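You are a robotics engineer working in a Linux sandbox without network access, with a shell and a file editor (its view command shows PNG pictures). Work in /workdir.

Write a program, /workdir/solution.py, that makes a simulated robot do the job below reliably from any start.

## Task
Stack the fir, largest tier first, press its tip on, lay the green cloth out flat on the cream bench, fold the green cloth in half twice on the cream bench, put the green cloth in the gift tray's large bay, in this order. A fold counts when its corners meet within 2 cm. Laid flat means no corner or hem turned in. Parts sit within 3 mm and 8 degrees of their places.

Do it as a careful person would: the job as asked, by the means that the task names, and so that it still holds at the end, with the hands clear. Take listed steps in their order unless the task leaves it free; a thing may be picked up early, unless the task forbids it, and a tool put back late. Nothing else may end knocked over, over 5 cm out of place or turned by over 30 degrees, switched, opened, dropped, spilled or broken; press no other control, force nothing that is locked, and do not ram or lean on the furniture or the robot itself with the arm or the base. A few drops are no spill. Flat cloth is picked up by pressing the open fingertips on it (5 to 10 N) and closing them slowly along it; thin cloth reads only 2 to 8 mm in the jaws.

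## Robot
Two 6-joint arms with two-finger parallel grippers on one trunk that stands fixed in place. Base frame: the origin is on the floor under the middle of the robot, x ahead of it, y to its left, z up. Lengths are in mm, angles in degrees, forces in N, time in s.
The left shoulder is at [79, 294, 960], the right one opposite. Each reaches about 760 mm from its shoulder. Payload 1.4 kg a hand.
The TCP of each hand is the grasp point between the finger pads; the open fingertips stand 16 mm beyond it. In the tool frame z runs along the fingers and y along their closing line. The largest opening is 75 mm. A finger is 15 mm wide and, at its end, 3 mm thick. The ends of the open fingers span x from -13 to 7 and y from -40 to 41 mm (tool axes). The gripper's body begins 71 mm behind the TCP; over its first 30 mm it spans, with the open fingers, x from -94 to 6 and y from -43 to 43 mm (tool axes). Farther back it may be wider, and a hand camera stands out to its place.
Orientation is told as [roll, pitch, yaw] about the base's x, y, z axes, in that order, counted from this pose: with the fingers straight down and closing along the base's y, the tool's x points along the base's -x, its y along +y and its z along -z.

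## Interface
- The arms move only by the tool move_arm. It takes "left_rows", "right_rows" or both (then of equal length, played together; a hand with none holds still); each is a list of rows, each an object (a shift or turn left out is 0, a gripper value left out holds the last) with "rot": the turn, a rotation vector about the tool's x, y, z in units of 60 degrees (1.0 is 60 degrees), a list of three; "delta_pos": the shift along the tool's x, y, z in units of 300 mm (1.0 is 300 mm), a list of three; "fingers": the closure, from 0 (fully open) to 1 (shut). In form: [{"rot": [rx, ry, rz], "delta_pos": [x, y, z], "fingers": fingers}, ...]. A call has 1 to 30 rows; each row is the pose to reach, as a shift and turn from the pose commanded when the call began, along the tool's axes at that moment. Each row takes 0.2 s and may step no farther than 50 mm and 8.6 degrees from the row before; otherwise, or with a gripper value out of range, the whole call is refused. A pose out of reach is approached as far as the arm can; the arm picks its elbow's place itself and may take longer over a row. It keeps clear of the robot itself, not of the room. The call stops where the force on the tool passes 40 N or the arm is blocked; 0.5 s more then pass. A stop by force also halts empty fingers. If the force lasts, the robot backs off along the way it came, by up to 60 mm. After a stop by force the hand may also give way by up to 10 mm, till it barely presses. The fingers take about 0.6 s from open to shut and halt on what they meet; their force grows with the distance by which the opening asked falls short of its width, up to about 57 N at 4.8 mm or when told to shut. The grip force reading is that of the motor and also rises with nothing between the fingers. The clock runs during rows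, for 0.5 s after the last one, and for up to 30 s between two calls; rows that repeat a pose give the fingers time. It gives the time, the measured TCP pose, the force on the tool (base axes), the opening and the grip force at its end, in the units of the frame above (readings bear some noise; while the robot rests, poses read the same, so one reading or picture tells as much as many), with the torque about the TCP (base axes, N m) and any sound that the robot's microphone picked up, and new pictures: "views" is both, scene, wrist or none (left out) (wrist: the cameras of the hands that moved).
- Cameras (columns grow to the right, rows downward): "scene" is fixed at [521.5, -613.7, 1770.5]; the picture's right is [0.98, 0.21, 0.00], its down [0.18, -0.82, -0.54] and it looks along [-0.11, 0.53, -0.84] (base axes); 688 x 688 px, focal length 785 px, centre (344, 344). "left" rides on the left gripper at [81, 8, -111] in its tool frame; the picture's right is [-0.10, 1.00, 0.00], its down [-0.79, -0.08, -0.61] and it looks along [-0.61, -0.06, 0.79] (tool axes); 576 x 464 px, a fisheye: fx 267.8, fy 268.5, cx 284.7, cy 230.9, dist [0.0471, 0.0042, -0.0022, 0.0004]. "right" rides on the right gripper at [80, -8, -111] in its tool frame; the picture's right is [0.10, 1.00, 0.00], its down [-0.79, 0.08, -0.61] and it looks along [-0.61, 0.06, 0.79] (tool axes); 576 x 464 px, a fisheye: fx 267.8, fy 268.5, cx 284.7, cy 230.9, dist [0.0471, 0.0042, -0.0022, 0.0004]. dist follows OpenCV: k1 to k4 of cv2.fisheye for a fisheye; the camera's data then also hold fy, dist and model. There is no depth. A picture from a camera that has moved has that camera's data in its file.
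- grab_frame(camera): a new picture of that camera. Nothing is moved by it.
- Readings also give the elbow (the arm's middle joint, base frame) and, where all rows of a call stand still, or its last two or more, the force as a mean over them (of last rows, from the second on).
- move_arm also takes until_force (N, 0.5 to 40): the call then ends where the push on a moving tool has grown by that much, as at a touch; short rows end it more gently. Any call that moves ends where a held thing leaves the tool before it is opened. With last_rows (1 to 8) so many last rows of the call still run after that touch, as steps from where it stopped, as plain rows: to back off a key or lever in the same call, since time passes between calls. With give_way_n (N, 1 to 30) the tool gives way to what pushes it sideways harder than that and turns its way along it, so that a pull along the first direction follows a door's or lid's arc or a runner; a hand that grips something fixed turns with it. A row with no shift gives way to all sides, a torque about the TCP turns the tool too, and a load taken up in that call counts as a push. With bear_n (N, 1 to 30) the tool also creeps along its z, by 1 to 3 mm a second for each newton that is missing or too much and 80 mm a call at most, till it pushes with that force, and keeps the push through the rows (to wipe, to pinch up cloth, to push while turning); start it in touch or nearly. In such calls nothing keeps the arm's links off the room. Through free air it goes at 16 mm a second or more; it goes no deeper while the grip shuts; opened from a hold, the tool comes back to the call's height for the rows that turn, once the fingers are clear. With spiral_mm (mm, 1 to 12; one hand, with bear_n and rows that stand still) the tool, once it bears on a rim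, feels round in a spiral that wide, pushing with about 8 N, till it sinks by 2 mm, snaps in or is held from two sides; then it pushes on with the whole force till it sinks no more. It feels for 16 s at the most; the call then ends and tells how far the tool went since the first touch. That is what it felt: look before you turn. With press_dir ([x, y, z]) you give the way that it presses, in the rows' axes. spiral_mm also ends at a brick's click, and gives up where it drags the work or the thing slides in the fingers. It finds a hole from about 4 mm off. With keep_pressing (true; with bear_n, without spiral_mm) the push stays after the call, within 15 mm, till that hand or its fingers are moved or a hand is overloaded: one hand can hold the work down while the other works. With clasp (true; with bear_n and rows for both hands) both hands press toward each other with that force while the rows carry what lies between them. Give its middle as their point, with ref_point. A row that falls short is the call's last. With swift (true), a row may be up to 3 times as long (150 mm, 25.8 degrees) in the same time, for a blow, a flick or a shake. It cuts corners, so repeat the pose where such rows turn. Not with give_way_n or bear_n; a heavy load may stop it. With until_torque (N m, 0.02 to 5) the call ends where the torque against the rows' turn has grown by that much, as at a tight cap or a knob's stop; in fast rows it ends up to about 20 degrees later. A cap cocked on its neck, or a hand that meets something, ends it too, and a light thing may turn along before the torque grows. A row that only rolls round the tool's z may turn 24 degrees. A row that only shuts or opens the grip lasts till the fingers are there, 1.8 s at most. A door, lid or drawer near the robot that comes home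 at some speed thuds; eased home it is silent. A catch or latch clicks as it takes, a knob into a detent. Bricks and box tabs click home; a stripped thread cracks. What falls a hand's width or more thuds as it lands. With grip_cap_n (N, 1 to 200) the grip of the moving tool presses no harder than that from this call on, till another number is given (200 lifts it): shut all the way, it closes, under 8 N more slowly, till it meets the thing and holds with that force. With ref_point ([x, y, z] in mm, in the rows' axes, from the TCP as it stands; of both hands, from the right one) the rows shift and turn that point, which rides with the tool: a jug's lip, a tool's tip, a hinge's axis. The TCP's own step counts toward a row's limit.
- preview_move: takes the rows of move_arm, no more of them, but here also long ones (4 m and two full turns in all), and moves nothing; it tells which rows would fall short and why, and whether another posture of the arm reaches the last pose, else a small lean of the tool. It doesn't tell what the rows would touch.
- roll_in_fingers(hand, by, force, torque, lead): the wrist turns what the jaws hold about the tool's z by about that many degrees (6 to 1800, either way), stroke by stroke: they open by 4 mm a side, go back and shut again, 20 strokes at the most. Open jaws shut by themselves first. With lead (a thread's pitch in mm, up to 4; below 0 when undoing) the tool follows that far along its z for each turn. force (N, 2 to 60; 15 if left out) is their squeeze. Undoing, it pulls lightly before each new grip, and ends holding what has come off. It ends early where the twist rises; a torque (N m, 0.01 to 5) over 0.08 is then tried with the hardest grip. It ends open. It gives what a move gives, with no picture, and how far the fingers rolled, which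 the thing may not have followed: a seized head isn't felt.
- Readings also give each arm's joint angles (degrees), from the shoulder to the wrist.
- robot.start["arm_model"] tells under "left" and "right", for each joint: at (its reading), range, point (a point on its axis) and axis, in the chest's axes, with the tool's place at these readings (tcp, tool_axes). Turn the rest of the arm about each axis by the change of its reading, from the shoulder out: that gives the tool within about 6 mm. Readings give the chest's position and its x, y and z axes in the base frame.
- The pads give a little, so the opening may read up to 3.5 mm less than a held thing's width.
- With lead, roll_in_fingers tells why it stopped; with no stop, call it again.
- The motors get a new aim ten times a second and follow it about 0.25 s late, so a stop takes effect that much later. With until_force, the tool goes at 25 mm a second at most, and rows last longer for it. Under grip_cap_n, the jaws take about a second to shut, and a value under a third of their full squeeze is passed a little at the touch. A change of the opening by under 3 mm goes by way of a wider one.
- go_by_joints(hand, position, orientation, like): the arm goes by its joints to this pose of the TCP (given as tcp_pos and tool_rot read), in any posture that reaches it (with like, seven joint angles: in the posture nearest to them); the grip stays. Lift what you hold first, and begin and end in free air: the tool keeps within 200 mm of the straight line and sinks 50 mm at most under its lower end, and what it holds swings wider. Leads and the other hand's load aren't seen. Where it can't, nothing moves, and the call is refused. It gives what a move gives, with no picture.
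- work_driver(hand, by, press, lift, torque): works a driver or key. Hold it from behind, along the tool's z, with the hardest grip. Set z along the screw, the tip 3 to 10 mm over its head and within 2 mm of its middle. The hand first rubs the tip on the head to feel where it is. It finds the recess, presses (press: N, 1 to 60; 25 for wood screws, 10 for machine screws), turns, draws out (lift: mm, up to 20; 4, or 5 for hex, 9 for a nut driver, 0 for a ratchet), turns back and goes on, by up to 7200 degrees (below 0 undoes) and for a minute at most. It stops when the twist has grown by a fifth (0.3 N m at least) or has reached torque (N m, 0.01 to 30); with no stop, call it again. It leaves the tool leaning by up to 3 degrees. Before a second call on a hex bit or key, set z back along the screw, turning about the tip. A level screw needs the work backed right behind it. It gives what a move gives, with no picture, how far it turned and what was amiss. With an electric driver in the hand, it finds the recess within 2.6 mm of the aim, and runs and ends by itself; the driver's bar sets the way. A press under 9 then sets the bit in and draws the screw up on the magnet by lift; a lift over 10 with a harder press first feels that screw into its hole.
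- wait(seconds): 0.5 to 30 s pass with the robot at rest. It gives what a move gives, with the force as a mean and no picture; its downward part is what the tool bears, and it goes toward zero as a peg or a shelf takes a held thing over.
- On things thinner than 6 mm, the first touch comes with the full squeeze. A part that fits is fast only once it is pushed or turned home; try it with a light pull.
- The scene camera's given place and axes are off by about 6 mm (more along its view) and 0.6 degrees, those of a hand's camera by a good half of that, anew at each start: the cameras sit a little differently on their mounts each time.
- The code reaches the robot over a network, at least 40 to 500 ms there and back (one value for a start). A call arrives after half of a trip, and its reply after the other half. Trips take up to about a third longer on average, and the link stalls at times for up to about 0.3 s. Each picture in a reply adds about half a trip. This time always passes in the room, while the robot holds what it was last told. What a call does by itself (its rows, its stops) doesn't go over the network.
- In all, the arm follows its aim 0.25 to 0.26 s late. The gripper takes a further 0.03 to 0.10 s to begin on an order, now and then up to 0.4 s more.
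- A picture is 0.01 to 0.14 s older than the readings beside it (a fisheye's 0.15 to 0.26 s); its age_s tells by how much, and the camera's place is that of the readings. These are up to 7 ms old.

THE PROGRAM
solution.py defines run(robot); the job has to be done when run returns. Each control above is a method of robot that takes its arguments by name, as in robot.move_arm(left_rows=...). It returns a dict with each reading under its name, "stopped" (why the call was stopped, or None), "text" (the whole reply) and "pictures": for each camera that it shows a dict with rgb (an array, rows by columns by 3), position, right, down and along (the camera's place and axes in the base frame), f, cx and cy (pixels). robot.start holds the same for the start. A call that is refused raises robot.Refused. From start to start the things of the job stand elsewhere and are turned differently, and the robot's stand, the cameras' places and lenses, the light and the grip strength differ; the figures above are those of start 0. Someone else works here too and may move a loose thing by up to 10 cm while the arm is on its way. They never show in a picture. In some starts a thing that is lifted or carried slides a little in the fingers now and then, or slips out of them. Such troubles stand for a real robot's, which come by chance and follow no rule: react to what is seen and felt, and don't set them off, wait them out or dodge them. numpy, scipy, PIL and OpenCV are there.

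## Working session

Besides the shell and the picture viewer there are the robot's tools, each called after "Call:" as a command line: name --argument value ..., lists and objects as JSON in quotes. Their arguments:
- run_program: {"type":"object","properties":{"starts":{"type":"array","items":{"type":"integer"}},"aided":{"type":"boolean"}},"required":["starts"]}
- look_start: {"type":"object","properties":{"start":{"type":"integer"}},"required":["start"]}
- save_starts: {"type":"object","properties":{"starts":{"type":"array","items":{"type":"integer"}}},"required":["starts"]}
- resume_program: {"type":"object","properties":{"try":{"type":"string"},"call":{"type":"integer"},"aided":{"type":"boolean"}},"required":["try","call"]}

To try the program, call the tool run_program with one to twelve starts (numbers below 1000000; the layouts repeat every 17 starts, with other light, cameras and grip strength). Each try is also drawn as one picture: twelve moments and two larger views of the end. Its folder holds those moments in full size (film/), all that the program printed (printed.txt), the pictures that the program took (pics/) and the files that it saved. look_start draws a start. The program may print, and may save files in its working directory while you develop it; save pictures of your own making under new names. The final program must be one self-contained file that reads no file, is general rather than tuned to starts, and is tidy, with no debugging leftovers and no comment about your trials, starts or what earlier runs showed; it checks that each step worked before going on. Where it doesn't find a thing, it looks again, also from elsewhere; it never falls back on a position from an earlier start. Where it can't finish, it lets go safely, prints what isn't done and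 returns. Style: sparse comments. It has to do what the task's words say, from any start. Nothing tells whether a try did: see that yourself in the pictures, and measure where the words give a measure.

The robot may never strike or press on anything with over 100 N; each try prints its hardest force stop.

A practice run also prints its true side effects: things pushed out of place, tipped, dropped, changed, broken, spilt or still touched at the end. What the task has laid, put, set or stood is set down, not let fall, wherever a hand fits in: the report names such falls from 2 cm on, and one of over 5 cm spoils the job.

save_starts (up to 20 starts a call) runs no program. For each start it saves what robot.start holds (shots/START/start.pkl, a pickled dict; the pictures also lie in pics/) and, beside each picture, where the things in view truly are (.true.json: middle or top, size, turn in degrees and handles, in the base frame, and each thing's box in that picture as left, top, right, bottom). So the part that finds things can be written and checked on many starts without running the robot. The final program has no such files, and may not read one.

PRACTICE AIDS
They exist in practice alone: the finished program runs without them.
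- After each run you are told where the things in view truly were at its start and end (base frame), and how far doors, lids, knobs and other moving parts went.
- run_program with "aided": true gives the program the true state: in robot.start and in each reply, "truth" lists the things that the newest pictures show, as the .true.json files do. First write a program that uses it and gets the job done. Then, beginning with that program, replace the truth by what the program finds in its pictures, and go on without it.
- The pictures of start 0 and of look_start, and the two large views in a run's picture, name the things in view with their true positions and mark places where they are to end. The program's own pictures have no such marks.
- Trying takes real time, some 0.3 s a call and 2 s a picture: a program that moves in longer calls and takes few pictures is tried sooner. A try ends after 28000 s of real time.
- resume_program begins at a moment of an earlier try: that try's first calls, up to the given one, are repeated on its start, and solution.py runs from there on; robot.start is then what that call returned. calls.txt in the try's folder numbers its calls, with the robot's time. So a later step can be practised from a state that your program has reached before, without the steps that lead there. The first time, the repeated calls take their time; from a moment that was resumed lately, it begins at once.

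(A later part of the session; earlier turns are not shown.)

```bash
cd /workdir; wc -l src/*.py
```

```text
   120 src/a_geometry.py
   251 src/b_vision.py
   242 src/c_arm.py
   293 src/d_cell.py
   606 src/e_fir.py
   127 src/f_shape.py
   177 src/g_strokes.py
   466 src/h_cloth.py
    28 src/z_main.py
  2310 total
```

```bash
cd /workdir; cat src/a_geometry.py src/b_vision.py
```

```text
"""Stack the fir, then flatten and fold the cloth and pack it into the gift tray.

Lengths are in mm and angles in degrees. A hand's pose is the point between
its fingertips and its rotation matrix.
"""
import copy
import itertools

import cv2
import numpy as np
from scipy.ndimage import gaussian_filter1d, map_coordinates, maximum_filter1d
from scipy.optimize import least_squares, linear_sum_assignment
from scipy.spatial.distance import cdist
from scipy.spatial.transform import Rotation

BENCH_Z = 740.0
BENCH_SIZE = np.array([580.0, 900.0])
TRAY_SIZE = np.array([336.0, 236.0])
TRAY_RIM_Z = BENCH_Z + 30
TRAY_FLOOR_Z = BENCH_Z + 5
BAY_CENTRE = np.array([50.0, 0.0])
BAY_SIZE = 224.0
SMALL_BAY = np.array([-115.0, 0.0]), np.array([94.0, BAY_SIZE])

UP = np.array([0.0, 0.0, 1.0])
DOWN = np.diag([-1.0, 1.0, -1.0])


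class Failed(Exception):
    """A step that could not be done."""


# ---------------------------------------------------------------- geometry

def norm(v):
    return np.linalg.norm(v, axis=-1)


def unit(v):
    v = np.asarray(v, float)
    return v / np.maximum(norm(v), 1e-9)[..., None]


def dot(a, b):
    return (a * b).sum(-1)


def perp(v):
    return np.stack([-v[..., 1], v[..., 0]], -1)


def bearing(v):
    v = np.asarray(v)
    return np.degrees(np.arctan2(v[..., 1], v[..., 0]))


def heading(angle):
    return np.stack([np.cos(np.radians(angle)), np.sin(np.radians(angle))], -1)


def angle_between(a, b):
    return np.degrees(np.arccos(np.clip(a @ b, -1, 1)))


def wrap(angle, period=360):
    return (angle + period / 2) % period - period / 2


def at(xy, z):
    xy = np.asarray(xy, float)[..., :2]
    return np.concatenate([xy, np.broadcast_to(z, xy.shape[:-1])[..., None]], -1)


def turn(vector):
    return cv2.Rodrigues(np.radians(np.asarray(vector, float)))[0]


def turn_of(R):
    return Rotation.from_matrix(R).as_rotvec(degrees=True)


def attitude(yaw, lean):
    """Jaws level; with a positive lean the fingers point along the yaw."""
    return turn([0, 0, yaw]) @ turn([0, -lean, 0]) @ DOWN


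def place(frame, points):
    """Points given in a planar frame (x, y, yaw), in the room."""
    points, u = np.asarray(points, float), heading(frame[2])
    return np.asarray(frame[:2]) + points[..., :1] * u + points[..., 1:2] * perp(u)


def local(frame, points):
    d, u = np.asarray(points, float)[..., :2] - frame[:2], heading(frame[2])
    return np.stack([d @ u, d @ perp(u)], -1)


def ahead(frame, distance):
    return np.array([*place(frame, [distance, 0]), frame[2]])


def box(size):
    return np.array([[-1, -1], [1, -1], [1, 1], [-1, 1]]) * np.asarray(size) / 2


def along(a, b, step, margin=0.0):
    a, b = np.asarray(a, float), np.asarray(b, float)
    length = norm(b - a)
    return a + np.linspace(margin, length - margin, max(2, int(length / step)))[:, None] * unit(b - a)


def sides(polygon, step, margin):
    """Points on a counter-clockwise polygon, with their inward normals."""
    points, inward = [], []
    for a, b in zip(polygon, np.roll(polygon, -1, 0)):
        points.append(along(a, b, step, margin))
        inward.append(np.tile(perp(unit(b - a)), (len(points[-1]), 1)))
    return np.vstack(points), np.vstack(inward)


# ------------------------------------------------------------------ vision

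class View:
    """A picture with its camera."""

    def __init__(self, picture):
        self.rgb = np.asarray(picture['rgb'], np.float32)
        self.t = np.array(picture['position'], float)
        self.R = Rotation.from_matrix([picture[k] for k in ('right', 'down', 'along')]).as_matrix().T
        self.f = np.array([picture['f'], picture.get('fy', picture['f'])])
        self.c = np.array([picture['cx'], picture['cy']])
        self.lens = picture.get('dist') if picture.get('model') == 'fisheye' else None
        soft = cv2.GaussianBlur(self.rgb, (0, 0), 0.7)
        self.red, self.grey = 2 * soft[..., 0] - soft[..., 1], soft.mean(2)
        tint = (soft[..., 1] + 1) / (soft[..., 0] + 1)
        pale = (self.grey >= np.percentile(self.grey, 70)) & (np.abs(tint - 0.98) < 0.09)
        balanced = soft[..., 0] * (np.median(tint[pale]) if pale.any() else 1)
        self.green = (soft[..., 1] - balanced) / (soft[..., 1] + balanced + 20)
        self.blind = np.ones(self.grey.shape, bool)
        self.blind[2:-2, 2:-2] = False
        if self.lens is not None:
            v, u = np.indices(self.grey.shape)
            self.blind |= np.hypot(u - self.c[0], v - self.c[1]) > 1.07 * self.f[0]

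    def posed(self, t, R):
        view = copy.copy(self)
        view.t, view.R = t, R
        return view

    def moved(self, twist, pivot):
        R = turn(twist[3:6])
        return self.posed(pivot + twist[:3] + R @ (self.t - pivot), R @ self.R)

    def bend(self, angle):
        return angle * (1 + sum(k * angle ** (2 * i + 2) for i, k in enumerate(self.lens)))

    def project(self, points):
        q = (np.asarray(points, float) - self.t) @ self.R
        if self.lens is None:
            return self.c + self.f * q[..., :2] / np.maximum(q[..., 2:], 1)
        angle = np.minimum(np.arctan2(norm(q[..., :2]), q[..., 2]), 1.6)
        return self.c + self.f * unit(q[..., :2]) * self.bend(angle)[..., None]

    def rays(self, pixels):
        q = (np.asarray(pixels, float) - self.c) / self.f
        if self.lens is not None:
            angles = np.linspace(0, 1.5, 300)
            q = unit(q) * np.tan(np.interp(norm(q), self.bend(angles), angles))[..., None]
        return unit(at(q, 1.0)) @ self.R.T

    def cast(self, pixels, z):
        rays = self.rays(pixels)
        return (self.t + rays * ((z - self.t[2]) / np.minimum(rays[..., 2:], -1e-3)))[..., :2]

    def sample(self, image, points):
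        return pick(image, self.project(points))

    def normals(self, points, inward):
        """Picture normals of level edges, toward the side that inward names."""
        pixels = self.project(points)
        n = perp(unit(self.project(points + at(perp(inward), 0.0)) - pixels))
        return n * np.sign(((self.project(points + at(inward, 0.0)) - pixels) * n).sum(1))[:, None]


def pick(image, pixels):
    where = [pixels[..., 1], pixels[..., 0]]
    if image.dtype == bool:
        return map_coordinates(image.view(np.uint8), where, order=0, mode='nearest') > 0
    return map_coordinates(image, where, order=1, mode='nearest')


def grid(low, high, step):
    return np.stack(np.meshgrid(*(np.arange(a, b, step) for a, b in zip(low, high)), indexing='ij'), -1)


def scan_edges(image, blind, pixels, normals, reach, contrast, apart):
    """Rising edges along each normal, with no far stronger one so many pixels apart: their offsets and weights from 0 to 1."""
    s = np.arange(-np.ceil(reach + apart) - 2, np.ceil(reach + apart) + 2.1, 0.5)
    line = pixels[:, None] + s[:, None] * normals[:, None]
    profile = sum(pick(image, line + k * perp(normals)[:, None]) for k in (-1, 0, 1)) / 3
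    hidden = pick(blind, line)
    rise = profile[:, 4:] - profile[:, :-4]
    a, b, c = rise[:, :-2], rise[:, 1:-1], rise[:, 2:]
    peak = (b >= a) & (b > c) & (b > contrast / 3) & ~hidden[:, :-6] & ~hidden[:, 6:]
    peak &= b > 0.75 * maximum_filter1d(b, 4 * apart + 1)
    offsets = s[3:-3] + 0.25 * np.clip((a - c) / np.minimum(a - 2 * b + c, -1e-9), -1, 1)
    return offsets, peak * np.minimum(b / contrast, 1)


def fit_edges(image, blind, draw, cov, contrast, noise=1.0, apart=0):
    """Fit a model's outline to a picture, starting from zero parameters with covariance cov.

    draw(x) gives the outline's pixels and its normals toward the brighter side.
    Returns x, the information that the picture gave, and which points were matched.
    """
    def linearise(x):
        pixels, normals = draw(x)
        steps = [((draw(x + e)[0] - pixels) * normals).sum(1) for e in np.eye(len(x)) * 0.05]
        return pixels, normals, np.array(steps).T / 0.05

    rng = np.random.default_rng(0)
    prior = np.linalg.inv(cov)
    x, spread = np.zeros(len(cov)), 1.5 * cov
    for _ in range(12):
        pixels, normals, J = linearise(x)
        shown = ~pick(blind, pixels)
        if shown.sum() < 4:
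            return x, np.zeros_like(cov), np.zeros(len(pixels), bool)
        width = np.median(np.sqrt(((J @ spread) * J).sum(1))[shown])
        if width < 0.8:
            break
        offsets, weights = scan_edges(image, blind, pixels, normals, min(4 * width + 3, 80), contrast, apart)
        blur = max(2.0, 0.8 * width)
        score = cv2.GaussianBlur(weights, (2 * int(3 * blur) + 1, 1), blur) * blur * 2.5
        score = np.pad(np.minimum(score, 1), ((0, 0), (1, 1)))
        tries = rng.multivariate_normal(np.zeros(len(x)), spread, 1500)
        index = np.clip(np.rint(2 * tries @ J.T).astype(int) + score.shape[1] // 2, 0, score.shape[1] - 1)
        merit = score[np.arange(len(J)), index].sum(1) - 0.15 * (((x + tries) @ prior) * (x + tries)).sum(1)
        best = tries[np.argsort(merit)[-60:]]
        x, spread = x + best.mean(0), 0.9 * np.atleast_2d(np.cov(best.T)) + 0.12 * spread
    for reach in (3.0, 2.0, 1.5, 1.2):
        pixels, normals, J = linearise(x)
        offsets, weights = scan_edges(image, blind, pixels, normals, 1.5 * reach, contrast, apart)
        weights = weights * np.exp(-(offsets / reach) ** 2)
        rows, nearest = np.arange(len(J)), weights.argmax(1)
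        offset, weight = offsets[rows, nearest], weights[rows, nearest]
        info = J.T @ (J * weight[:, None]) / noise ** 2
        x = x + np.linalg.solve(info + prior, J.T @ (weight * offset) / noise ** 2 - prior @ x)
    return x, info, weight > 0.2


def tray_walls(step):
    """Points on the middle of the tray's walls and divider, with their normals."""
    points, normals = sides(box(TRAY_SIZE - 6), step, 10)
    x = BAY_CENTRE[0] - BAY_SIZE / 2 - 3
    divider = along([x, -BAY_SIZE / 2], [x, BAY_SIZE / 2], step, 8)
    return np.vstack([points, divider]), np.vstack([normals, np.tile([1.0, 0.0], (len(divider), 1))])


def bench_edges(bench):
    """Points on the bench's edges, with the directions toward their brighter side."""
    points, inward = sides(box(BENCH_SIZE), 16, 10)
    return at(place(bench, points), BENCH_Z), place([0, 0, bench[2]], inward)


def tray_edges(tray, eye):
    """The same for those edges of the tray's rim that face the eye (given in the tray's frame)."""
    walls, normals = tray_walls(10)
    normals = normals * np.where(dot(walls - eye, normals) > 0, 1, -1)[:, None]
    return at(place(tray, walls - 3 * normals), TRAY_RIM_Z), place([0, 0, tray[2]], normals)


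def tray_foot(tray, eye):
    """The same for the lower edges of its outer walls, which from close by could be taken for the rim."""
    points, inward = sides(box(TRAY_SIZE - 1.3), 10, 10)
    facing = dot(points - eye, inward) > 15
    return at(place(tray, points[facing]), BENCH_Z), place([0, 0, tray[2]], -inward[facing])


def room_edges(view, bench, tray):
    """A function that gives, for frames near these, the edges of bench and tray that face a view."""
    eye, points = local(tray, view.t), local(tray, bench_edges(bench)[0])
    over = points + (eye - points) * (TRAY_RIM_Z - BENCH_Z) / (view.t[2] - BENCH_Z)
    clear = (np.abs(over) > TRAY_SIZE / 2 + 15).any(1)
    return lambda bench, tray: [np.vstack([a[clear], b]) for a, b in zip(bench_edges(bench), tray_edges(tray, eye))]


def search_outline(view, points, bright, z, yaws, bench=None):
    """The planar frames at which an outline, brighter toward its normals, fits best; on the bench, if given."""
    step, low = 2.0, np.array([0.0, -800.0])
    room = at(grid(low, [1100, 800], step), z)
    plan = cv2.GaussianBlur(np.log(view.sample(view.grey, room) + 15), (0, 0), 0.8)
    usable = ~view.sample(view.blind, room)
    if bench is not None:
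        usable &= (np.abs(local(bench, room)) < BENCH_SIZE / 2 + 60).all(-1)
    slope = np.stack(np.gradient(plan), -1) * usable[..., None]
    slope = (slope / (norm(slope)[..., None] + 0.04)).astype(np.float32)
    found, frames = [], []
    for yaw in yaws:
        cells = np.rint(place([0, 0, yaw], points) / step).astype(int)
        corner = cells.min(0)
        pattern = np.zeros((*(cells.max(0) - corner + 1), 2), np.float32)
        pattern[tuple((cells - corner).T)] = place([0, 0, yaw], bright)
        scores = cv2.matchTemplate(slope, pattern, cv2.TM_CCORR)
        for _ in range(4):
            _, score, _, spot = cv2.minMaxLoc(scores)
            found.append((score, *(low + (np.array(spot[::-1]) - corner) * step), yaw))
            cv2.circle(scores, spot, 12, 0, -1)
    for _, *frame in sorted(found, reverse=True):
        if all(norm(other[:2] - frame[:2]) > 24 for other in frames):
            frames.append(np.array(frame))
    return frames[:4]


def find_tray(view, bench):
    """The tray's frame in a view whose pose is known, or None."""
    def fit(tray):
        def draw(x):
            edge, bright = tray_edges(tray + x, local(tray, view.t))
            return view.project(edge), view.normals(edge, bright)

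        x, _, matched = fit_edges(view.grey, view.blind, draw, np.diag([9.0, 9.0, 0.6]), 25)
        return matched.mean(), 1 - pick(view.blind, draw(x)[0]).mean(), tray + x

    walls, normals = tray_walls(3)
    trays = search_outline(view, np.vstack([walls - 3 * normals, walls + 3 * normals]),
                           np.vstack([normals, -normals]), TRAY_RIM_Z, np.arange(-30, 30.1, 1.5), bench)
    matched, shown, tray = max(map(fit, trays), key=lambda option: option[0])
    say('   tray fit', round(matched, 2), round(shown, 2))  #dev
    return tray if matched > max(0.5, 0.75 * shown) else None


def fit_room(view, frames, edges, cov):
    """Fit a camera's pose and some frames to their edges. Returns the matched and the shown share, the view and the frames."""
    def draw(x):
        trial = view.moved(x, view.t)
        edge, bright = edges(*(frames + x[6:].reshape(-1, 3)))
        return trial.project(edge), trial.normals(edge, bright)

    x, _, matched = fit_edges(np.sqrt(view.grey), view.blind, draw, cov, 1.1, apart=5)
    return matched.mean(), 1 - pick(view.blind, draw(x)[0]).mean(), view.moved(x, view.t), *(frames + x[6:].reshape(-1, 3))


def find_room(view):
    """The scene camera's corrected pose and the frames of the bench and the tray, or None."""
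    def doubts(frames, points, spread):
        """The covariance of camera and frames, given that some points already lie within a few pixels of their places."""
        def pixels(x):
            return view.moved(x, view.t).project(points(*(frames + x[6:].reshape(-1, 3)))).ravel()

        cov = np.diag(np.square([7, 7, 7, 0.5, 0.5, 0.5] + [12, 12, 0.7] * len(frames)))
        cov[:3, :3] += 15 ** 2 * np.outer(view.R[:, 2], view.R[:, 2])
        J = np.array([pixels(e) - pixels(0 * e) for e in np.eye(len(cov))]).T / spread
        return np.linalg.inv(np.linalg.inv(cov) + 2 * J.T @ J / len(J))

    points, inward = sides(box(BENCH_SIZE), 4, 10)
    benches = search_outline(view, np.vstack([points + k * inward for k in range(-8, 9, 2)]),
                             np.tile(inward, (9, 1)), BENCH_Z, np.arange(-10, 10.1, 1.0))
    fits = [fit_room(view, [bench], bench_edges, doubts([bench], lambda frame: at(frame, BENCH_Z), spread))
            for bench in benches for spread in (2, 4, 7)]
    say('   room fits', [(round(f[0], 2), round(f[1], 2)) for f in fits])  #dev
    for matched, shown, view, bench in sorted(fits, key=lambda fit: fit[1] - 2 * fit[0])[:4]:
        tray = find_tray(view, bench) if matched > max(0.25, 0.7 * shown) else None
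        if tray is not None:
            fits = [fit_room(view, [bench, tray], room_edges(view, bench, tray),
                             doubts([bench, tray], lambda _, frame: at(frame, BENCH_Z), spread)) for spread in (0.5, 1, 1.5, 2, 3)]
            say('   joint', [round(f[0], 2) for f in fits])  #dev
            return max(fits, key=lambda fit: fit[0])[2:]
    return None
```

```bash
cd /workdir; cat src/d_cell.py; cat dev/lib.py; cat dev/t42.py
```

```text
# ------------------------------------------------------- moving and looking

class Cell:
    """The robot and what it knows of the bench."""

    def __init__(self, robot):
        self.robot = robot
        self.left, self.right = Hand('left', robot.start), Hand('right', robot.start)
        self.hands = self.left, self.right
        self.camera = View(robot.start['pictures']['scene'])
        self.bench = self.tray = self.post = None
        self.parts = {}
        self.heard = ''

    def other(self, hand):
        return self.right if hand is self.left else self.left

    def drive(self, tracks, **options):
        """Play rows of (position, rotation, gap), given as read. Tells whether they ran to the end."""
        views = options.pop('views', None)
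        # A picture is older than its readings, so the arms rest before it.
        count = max(len(track) for track in tracks.values()) + 2 * bool(views)
        for first in range(0, count, 30):
            rows = {}
            for hand, track in tracks.items():
                p0, R0 = hand.aim
                track = (track + track[-1:] * count)[first:min(first + 30, count)]
                rows[hand.side + '_rows'] = [
                    {'delta_pos': (R0.T @ (p + R @ TCP - p0 - R0 @ TCP) / 300).tolist(),
                     'rot': (turn_of(R0.T @ R) / 60).tolist(),
                     'fingers': float(np.clip(1 - gap / 75, 0, 1))} for p, R, gap in track]
                hand.aim, hand.gap = track[-1][:2], track[-1][2]
            if views and first + 30 >= count:
                options['views'] = views
            self.reply = self.robot.move_arm(**rows, **options)
            self.heard += self.reply.get('heard', '')
            cut = bool(self.reply['stopped']) or 'out of reach' in self.reply['text']
            for hand in self.hands:
                hand.read(self.reply)
                if hand in tracks and cut:
                    hand.aim, hand.adrift = hand.reading, True
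            for hand in tracks: trace(self, hand, count, options)  #dev
            if cut:
                return False
        return True

    def follow(self, ways, step=30.0, swing=7.0, rest=0, **options):
        """Move hands together through true poses (position, rotation[, gap]) on straight lines."""
        knots = {}
        for hand, way in ways.items():
            knots[hand] = [(*hand.aim, hand.gap)]
            for p, R, *gap in way:
                knots[hand].append((*hand.as_read(p, R), gap[0] if gap else knots[hand][-1][2]))
        tracks = {hand: [] for hand in ways}
        for legs in zip(*(zip(k, k[1:]) for k in knots.values())):
            rows = max(max(norm(b[0] - a[0]) / step, norm(turn_of(a[1].T @ b[1])) / swing) for a, b in legs)
            for track, (a, b) in zip(tracks.values(), legs):
                for t in np.linspace(0, 1, max(1, int(np.ceil(rows - 0.1))) + 1)[1:]:
                    track.append((a[0] + t * (b[0] - a[0]), a[1] @ turn(t * turn_of(a[1].T @ b[1])),
                                  a[2] + t * (b[2] - a[2])))
        return self.drive({hand: track + track[-1:] * rest for hand, track in tracks.items()}, **options)

    def glide(self, hand, *pose, **options):
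        return self.follow({hand: [pose]}, **options)

    def grip(self, hand, gap, **options):
        return self.drive({hand: [(*hand.aim, gap)] * 2}, **options)

    def clearance(self, hand, p, R, gap, without=None, alone=False):
        """The room that an arm has at a pose, the bench's top aside."""
        links, balls = link_balls(hand.side, p, R), hand_balls(p, R, gap)
        if hand.load:
            balls = np.vstack([balls, [[*at(p[:2] + hand.load * heading(a), p[2]), 2] for a in range(0, 360, 45)]])
        # The robot guards its own body by the pose that it reads.
        read = np.column_stack([p - hand.bias[:3] + (balls[:, :3] - p) @ turn(hand.bias[3:]), balls[:, 3]])
        gaps = [block_gap(balls, PLATFORM) - 5, block_gap(read, PLATFORM) - 12, ball_gap(balls, links[:8])]
        balls = np.vstack([balls, links[4:]])
        if not alone:
            gaps.append(ball_gap(balls, arm_balls(self.other(hand).side, *self.other(hand).reading, 75)))
        if self.bench is not None:
            gaps.append(BENCH_SIZE[0] / 2 - (local(self.bench, balls)[:, 0] + balls[:, 3]).max())
            gaps.append(tray_gap(balls, self.tray))
        pillars = [(centre, part.radius, BENCH_Z + part.height) for part, centre in self.parts.items()]
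        if self.post is not None:
            pillars += [(self.post, *size) for size in FIR_ENVELOPE]
        return min(gaps + [pillar_gap(balls, *pillar) for pillar in pillars if pillar[0] is not without])

    def route(self, hand, p, R, gap):
        """Read poses on a way by the joints, arching as high and wide as it must."""
        start, goal = solve_arm(hand.side, *hand.aim), solve_arm(hand.side, *hand.as_read(p, R))
        t, rng = np.linspace(0, 1, 61)[:, None], np.random.default_rng(0)
        ramp = np.clip(np.minimum(t, 1 - t) * 4, 0, 1)
        rise = np.array([0, -1, 0, 1, 0, 0])
        detours = [(arch * rise, arch * rise) for arch in (0, 6, 12, 20, 30, 42)]
        detours += list(rng.uniform(5, 35, (70, 2, 1)) * rise + rng.normal(0, [12, 5, 18, 8, 15, 20], (70, 2, 6)))
        best = None
        for rank, (first, last) in enumerate(detours):
            s = np.clip((t - 0.17) / 0.66, 0, 1) if rank else t
            qs = start + s * (goal - start) + ramp * (first + s * (last - first))
            qs[1:-1] = np.clip(qs[1:-1], *(JOINT_RANGE + [-2, 2]).T)
            poses = [pose_arm(hand.side, q)[2] for q in qs]
            room = np.array([min(self.clearance(hand, *pose, max(gap, hand.width)),
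                                 lowest(hand_balls(*pose, 75)) - BENCH_Z - 15) for pose in poses[::2]])
            ends = np.minimum(np.where(t[::2, 0] < 0.5, room[0], room[-1]) - 3, 25)
            lack = min((room - ends - ramp[::2, 0] * (25 - ends)).min(), 0)
            if best is None or lack > best[0] + 1:
                best = lack, poses
            if best[0] >= -1 - 0.05 * rank:
                break
        if best[0] < -2: say('   route lack', round(best[0], 1))  #dev
        return best[1]

    def travel(self, hand, p, R, gap=None, step=42.0, again=True, **options):
        """Go through free air to a true pose."""
        gap = hand.gap if gap is None else gap
        if hand.adrift:
            self.restate_aim(hand)
        poses = [hand.aim] + self.route(hand, p, R, gap)[1:]
        joints = np.abs(np.diff([solve_arm(hand.side, *pose) for pose in poses], axis=0)).max(1)
        cost = np.cumsum([0] + [max(norm(b[0] - a[0]) / step, norm(turn_of(a[1].T @ b[1])) / 8, q / 10, 1e-6)
                                for a, b, q in zip(poses, poses[1:], joints)])
        track = []
        for mark in np.interp(np.linspace(0, cost[-1], int(cost[-1]) + 2)[1:], cost, np.arange(len(cost))):
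            i = min(int(mark), len(poses) - 2)
            (pa, Ra), (pb, Rb), t = poses[i], poses[i + 1], mark - i
            track.append((pa + t * (pb - pa), Ra @ turn(t * turn_of(Ra.T @ Rb)), gap))
        return (self.drive({hand: track + track[-1:]}, **options)
                or again and not hand.load and self.travel(hand, p, R, gap, step / 2, False, **options))

    def restate_aim(self, hand):
        """Rows count from the last commanded pose, which is known only roughly after a move was cut short."""
        q = np.clip(solve_arm(hand.side, *hand.aim), *JOINT_RANGE.T)
        p, R = pose_arm(hand.side, q)[2]
        try:
            self.reply = self.robot.go_by_joints(
                hand=hand.side, position=(p + R @ TCP).tolist(),
                orientation=Rotation.from_matrix(R @ DOWN).as_euler('xyz', degrees=True).tolist())
        except self.robot.Refused:
            say('   RESTATE refused')  #dev
            return
        hand.read(self.reply)
        hand.adrift = bool(self.reply['stopped'])
        hand.aim = hand.reading if hand.adrift else (p, R)
        say('   RESTATE'); trace(self, hand, 0, {})  #dev

    def hide_robot(self, view, hands):
        """Mark what the platform and these arms cover in a view."""
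        view = view.posed(view.t, view.R)
        shape = view.blind.shape
        rays = view.rays(grid([1.5, 1.5], shape, 4)[..., ::-1])
        hidden = screened(view.t, view.t + rays, np.vstack([hand.balls for hand in hands]))
        frame, size, low, high = PLATFORM
        ends = [(at(frame[:2] + k * (size / 2 + 6), z) - view.t) / (rays + 1e-9) for k, z in ((-1, low), (1, high))]
        hidden |= np.maximum(np.minimum(*ends).max(-1), 0) < np.maximum(*ends).min(-1)
        view.blind = view.blind | (cv2.resize(np.uint8(hidden), shape[::-1], interpolation=cv2.INTER_NEAREST) > 0)
        return view

    def picture(self, camera):
        """The picture that came with the last move, else a new one."""
        picture = self.reply['pictures'].pop(camera, None)
        return picture or self.robot.grab_frame(camera=camera)['pictures'][camera]

    def glance(self, hand):
        """The hand's view, placed by the edges of bench and tray; view.hand is the hand's true pose."""
        view, (p, R) = hand.eye(self.picture(hand.side)), hand.reading
        twist, cov = hand.error(p, R)
        view.blind = self.hide_robot(view.moved(twist, p), [self.other(hand)]).blind
        points, inward = map(np.vstack, zip(room_edges(view, self.bench, self.tray)(self.bench, self.tray),
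                                            tray_foot(self.tray, local(self.tray, view.t))))
        blind = view.blind | view.gripper | (cv2.dilate(np.uint8(view.green > 0.15), np.ones((7, 7))) > 0)

        def draw(x):
            trial = view.moved(twist + x, p)
            return trial.project(points), trial.normals(points, inward)

        for doubt in (0, 1):
            cov = cov + doubt * np.diag(np.square([10, 10, 10, 1.5, 1.5, 1.5]))
            x, info, matched = fit_edges(view.grey, blind, draw, cov, 25, noise=1.5)
            shown = (~pick(blind, draw(x)[0])).sum()
            found = matched.sum() >= max(15 + 25 * doubt, (0.55 + 0.2 * doubt) * shown)
            if found:
                break
        say('   glance' + '?' * doubt, hand.side, matched.sum(), '/', shown, 'twist', twist, 'x', x, 'sd', np.sqrt(np.diag(cov))[:3], np.sqrt(np.diag(np.linalg.inv(np.linalg.inv(cov) + info)))[:3])  #dev
        if not found:
            x = np.zeros(6)
        else:
            own = np.linalg.inv(info + 1e-4 * np.eye(6))
            hand.learn(twist + x + own @ np.linalg.solve(cov, x), own, afresh=doubt)
        view = view.moved(twist + x, p)
        view.hand = p + (twist + x)[:3], turn((twist + x)[3:]) @ R
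        return view

    def stand_aside(self, hand, points):
        """Take an arm out of the scene camera's view of some points."""
        def hidden(balls):
            return screened(self.camera.t, points, balls).mean()

        outward, here = np.sign(SHOULDER[hand.side][1]), hand.pose[0]
        options = []
        for swing in (-25, 0, 25, 50, 75):
            for radius, z, lean in ((215, 985.0, 8), (300, 985.0, 8), (330, 1150.0, 40)):
                p = at(SHOULDER[hand.side][:2] + radius * heading(outward * swing), z)
                R = attitude(outward * swing, lean)
                options.append((hidden(arm_balls(hand.side, p, R, 75)) + 1e-6 * norm(p - here) - 1e-5 * min(swing, 0), p, R))
        least, p, R = min(options, key=lambda option: option[0])
        if hidden(hand.balls) > least:
            self.travel(hand, p, R)

    def make_way(self, hand):
        """Draw an arm back over its own side."""
        outward = np.sign(SHOULDER[hand.side][1])
        p = hand.pose[0]
        if outward * p[1] < 270 or p[2] < 950:
            self.travel(hand, at(SHOULDER[hand.side][:2] + 215 * heading(outward * 25), 985.0), attitude(outward * 25, 8))

    def overlook(self, points):
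        """The scene camera's view, with the arms clear of some points."""
        for hand in self.hands:
            self.stand_aside(hand, points)
        self.reply = {'pictures': {}}
        view = View(self.picture('scene')).posed(self.camera.t, self.camera.R)
        return self.hide_robot(view, self.hands)

    def peer(self, spot):
        """The nearer hand's view straight down at a spot."""
        hand = self.left if spot[1] > 0 else self.right
        self.warm_up(hand)
        self.make_way(self.other(hand))
        radial = bearing(spot[:2] - SHOULDER[hand.side][:2])
        for short, twist in itertools.product((0, 60, -60, 130, 200, 300, 400), (0, 50, -50, 95, -95)):
            R = attitude(radial + twist, bearing([360, short * heading(twist)[0]]) - 16)
            p = at(spot[:2] - short * heading(radial), BENCH_Z + 360) - R @ [100, 0, -127]
            if slack(hand.side, *hand.roughly(p, R)) > 5 and self.clearance(hand, p, R, 75) > 20:
                self.travel(hand, p, R, 75, views='wrist')
                break
        view = self.glance(hand)
        view.blind = view.blind | view.gripper
        return view

    def bench_points(self):
        return at(place(self.bench, grid(-BENCH_SIZE / 2 + 20, BENCH_SIZE / 2, 45).reshape(-1, 2)), BENCH_Z)

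    def on_bench(self, points, margin=0.0):
        return (np.abs(local(self.bench, points)) < BENCH_SIZE / 2 - margin).all(-1)

    def learn_room(self):
        """Find bench and tray, then let both hands find themselves over them."""
        for far in (800, 500, 650):
            room = find_room(self.overlook(at(grid([200, -500], [far, 500], 50).reshape(-1, 2), BENCH_Z)))
            if room:
                break
        else:
            raise Failed('the bench and the tray were not found')
        self.camera, self.bench, self.tray = room
        say('room', self.bench, self.tray)  #dev

    def note_tray(self, view):
        """Follow the tray, and the fir in it, if the scene camera shows that it has been moved."""
        tray = find_tray(view, self.bench)
        say('   tray', None if tray is None else tray - self.tray)  #dev
        if tray is not None and norm((tray - self.tray) * [1, 1, 3]) > 4:
            self.post = None if self.post is None else place(tray, local(self.tray, self.post))
            self.tray = tray

    def warm_up(self, hand):
        """First fixes of a hand's true pose, from high above."""
        outward = np.sign(SHOULDER[hand.side][1])
        for x, y, z, yaw in ((410, 200, 980, 0), (380, 140, 900, -35), (410, 260, 940, 25), (370, 120, 980, -20)):
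            if len(hand.fixes) >= 2:
                return
            self.make_way(self.other(hand))
            self.travel(hand, np.array([x, outward * y, z + 30.0 * (outward < 0)]), attitude(outward * yaw, 14), 75, views='wrist')
            self.glance(hand)
        if not hand.fixes:
            raise Failed(f'the {hand.side} camera does not see the bench')

    def press(self, poses, force):
        """Lower hands onto what lies at their poses and bear on it. Returns the poses that do so."""
        self.follow({hand: [(p + 7 * UP, R)] for hand, (p, R) in poses.items()}, step=14, rest=2)
        free = {hand: 0.6 * hand.force[2] for hand in poses}
        aims = {hand: (p + (p - hand.pose[0]) * [0.6, 0.6, 0], R) for hand, (p, R) in poses.items()}
        for _ in range(6):
            self.follow({hand: [hand.pushing(*aims[hand], force)] for hand in poses}, step=5, rest=2)
            if self.reply['stopped']:
                return {hand: (at(p, hand.pose[0][2] + 1), R) for hand, (p, R) in aims.items()}
            lack = {hand: 0.4 * (aims[hand][0][2] - hand.pose[0][2]) + 0.35 * (force + free[hand] - hand.force[2])
                    for hand in poses}
            if all(abs(depth) < 0.5 + 0.06 * force for depth in lack.values()):
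                break
            aims = {hand: (p - lack[hand] * UP, R) for hand, (p, R) in aims.items()}
        return aims


import glob,pickle,json,sys,time
for _f in sorted(glob.glob('/workdir/src/[a-y]_*.py')): exec(compile(open(_f).read(),_f,'exec'))
np.set_printoptions(precision=1, suppress=True, linewidth=200)
def load(s):
    d=pickle.load(open(f'/workdir/shots/{s}/start.pkl','rb'))
    t={o['name']:o for o in json.load(open(f'/workdir/shots/{s}/pics/000_scene.true.json'))['things']}
    return d,t
def rundir(n): n=str(n).split(':'); return glob.glob(f'/workdir/runs/{int(n[0]):03d}_*'+(f'start{n[1]}' if n[1:] else ''))[0]
def loadlog(n): return pickle.load(open(rundir(n)+'/log.pkl','rb'))
def show(view,pts=(),scale=2,crop=None,gamma=1):
    im=cv2.resize((255*(view.rgb[...,::-1]/255)**gamma).astype(np.uint8),None,fx=scale,fy=scale,interpolation=cv2.INTER_CUBIC)
    for k,P in enumerate(pts):
        P=np.atleast_2d(P)
        for q in (view.project(P) if P.shape[-1]==3 else P): cv2.circle(im,tuple(np.int32((q+0.5)*scale)),1,[(0,0,255),(255,0,255),(0,255,255),(255,255,0)][k%4],-1)
    if crop is not None: x0,y0,x1,y1=[int(scale*int(c)) for c in crop]; im=im[y0:y1,x0:x1]
    return im
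def sheet(ims,cols,name='a'):
    H=max(i.shape[0] for i in ims); W=max(i.shape[1] for i in ims)
    ims=[cv2.copyMakeBorder(i,0,H-i.shape[0],0,W-i.shape[1],0) for i in ims]
    while len(ims)%cols: ims.append(0*ims[0])
    cv2.imwrite(f'/workdir/dev/{name}.jpg',np.vstack([np.hstack(ims[i:i+cols]) for i in range(0,len(ims),cols)]))
def trueview(s,pic=None):
    d,t=load(s); v=View(pic or d['pictures']['scene']); b=np.array([*t['cream bench']['top'][:2],0]); g=np.array([*t['gift tray']['centre'][:2],0])
    P,B=room_edges(b,g,local(g,v.t))
    def draw(x): w=v.moved(x,v.t); return w.project(P),w.normals(P,B)
    x,_,m=fit_edges(v.grey,v.blind,draw,np.diag(np.square([10,10,10,.5,.5,.5])),25)
    return v.moved(x,v.t)
VERB=[0]
def say(*a):
    if VERB[0]: print(*a)
def stash(*a,**k): pass
def step(*a): say(*a)
def trace(*a): pass
def loadstash(n): return pickle.load(open(rundir(n)+'/stash.pkl','rb'))
def stview(log,st,cam=None):
    pics=log[st['call']][2]['pictures']; cam=cam or ('scene' if st.get('hand') is None else min((c for c in pics if c!='scene'),key=lambda c:norm(np.array(pics[c]['position'])-st['t'])))
    v=View(pics[cam]).posed(st['t'],st['R']); v.hand=st.get('hand'); v.blind=np.unpackbits(st['blind'])[:v.blind.size].reshape(v.blind.shape)>0
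    return v

import sys; sys.path.insert(0,'dev')
import lib
from lib import *
lib.VERB[0]=1
log=loadlog('65:205')
i=[i for i,l in enumerate(log) if 'scene' in l[2].get('pictures',{})][1]
v=View(log[i][2]['pictures']['scene'])
w,b,t=find_room(v); print(v.t,w.t,b,t,turn_of(w.R@v.R.T))
P,_=room_edges(w,b,t)(b,t)
sheet([show(w,[P],2)],1)
print(w.cast(np.array([[176,571],[176,585.5]]),BENCH_Z), [ (z,w.cast(np.array([[176,585.5]]),z)) for z in (715,710,705,700)])
```

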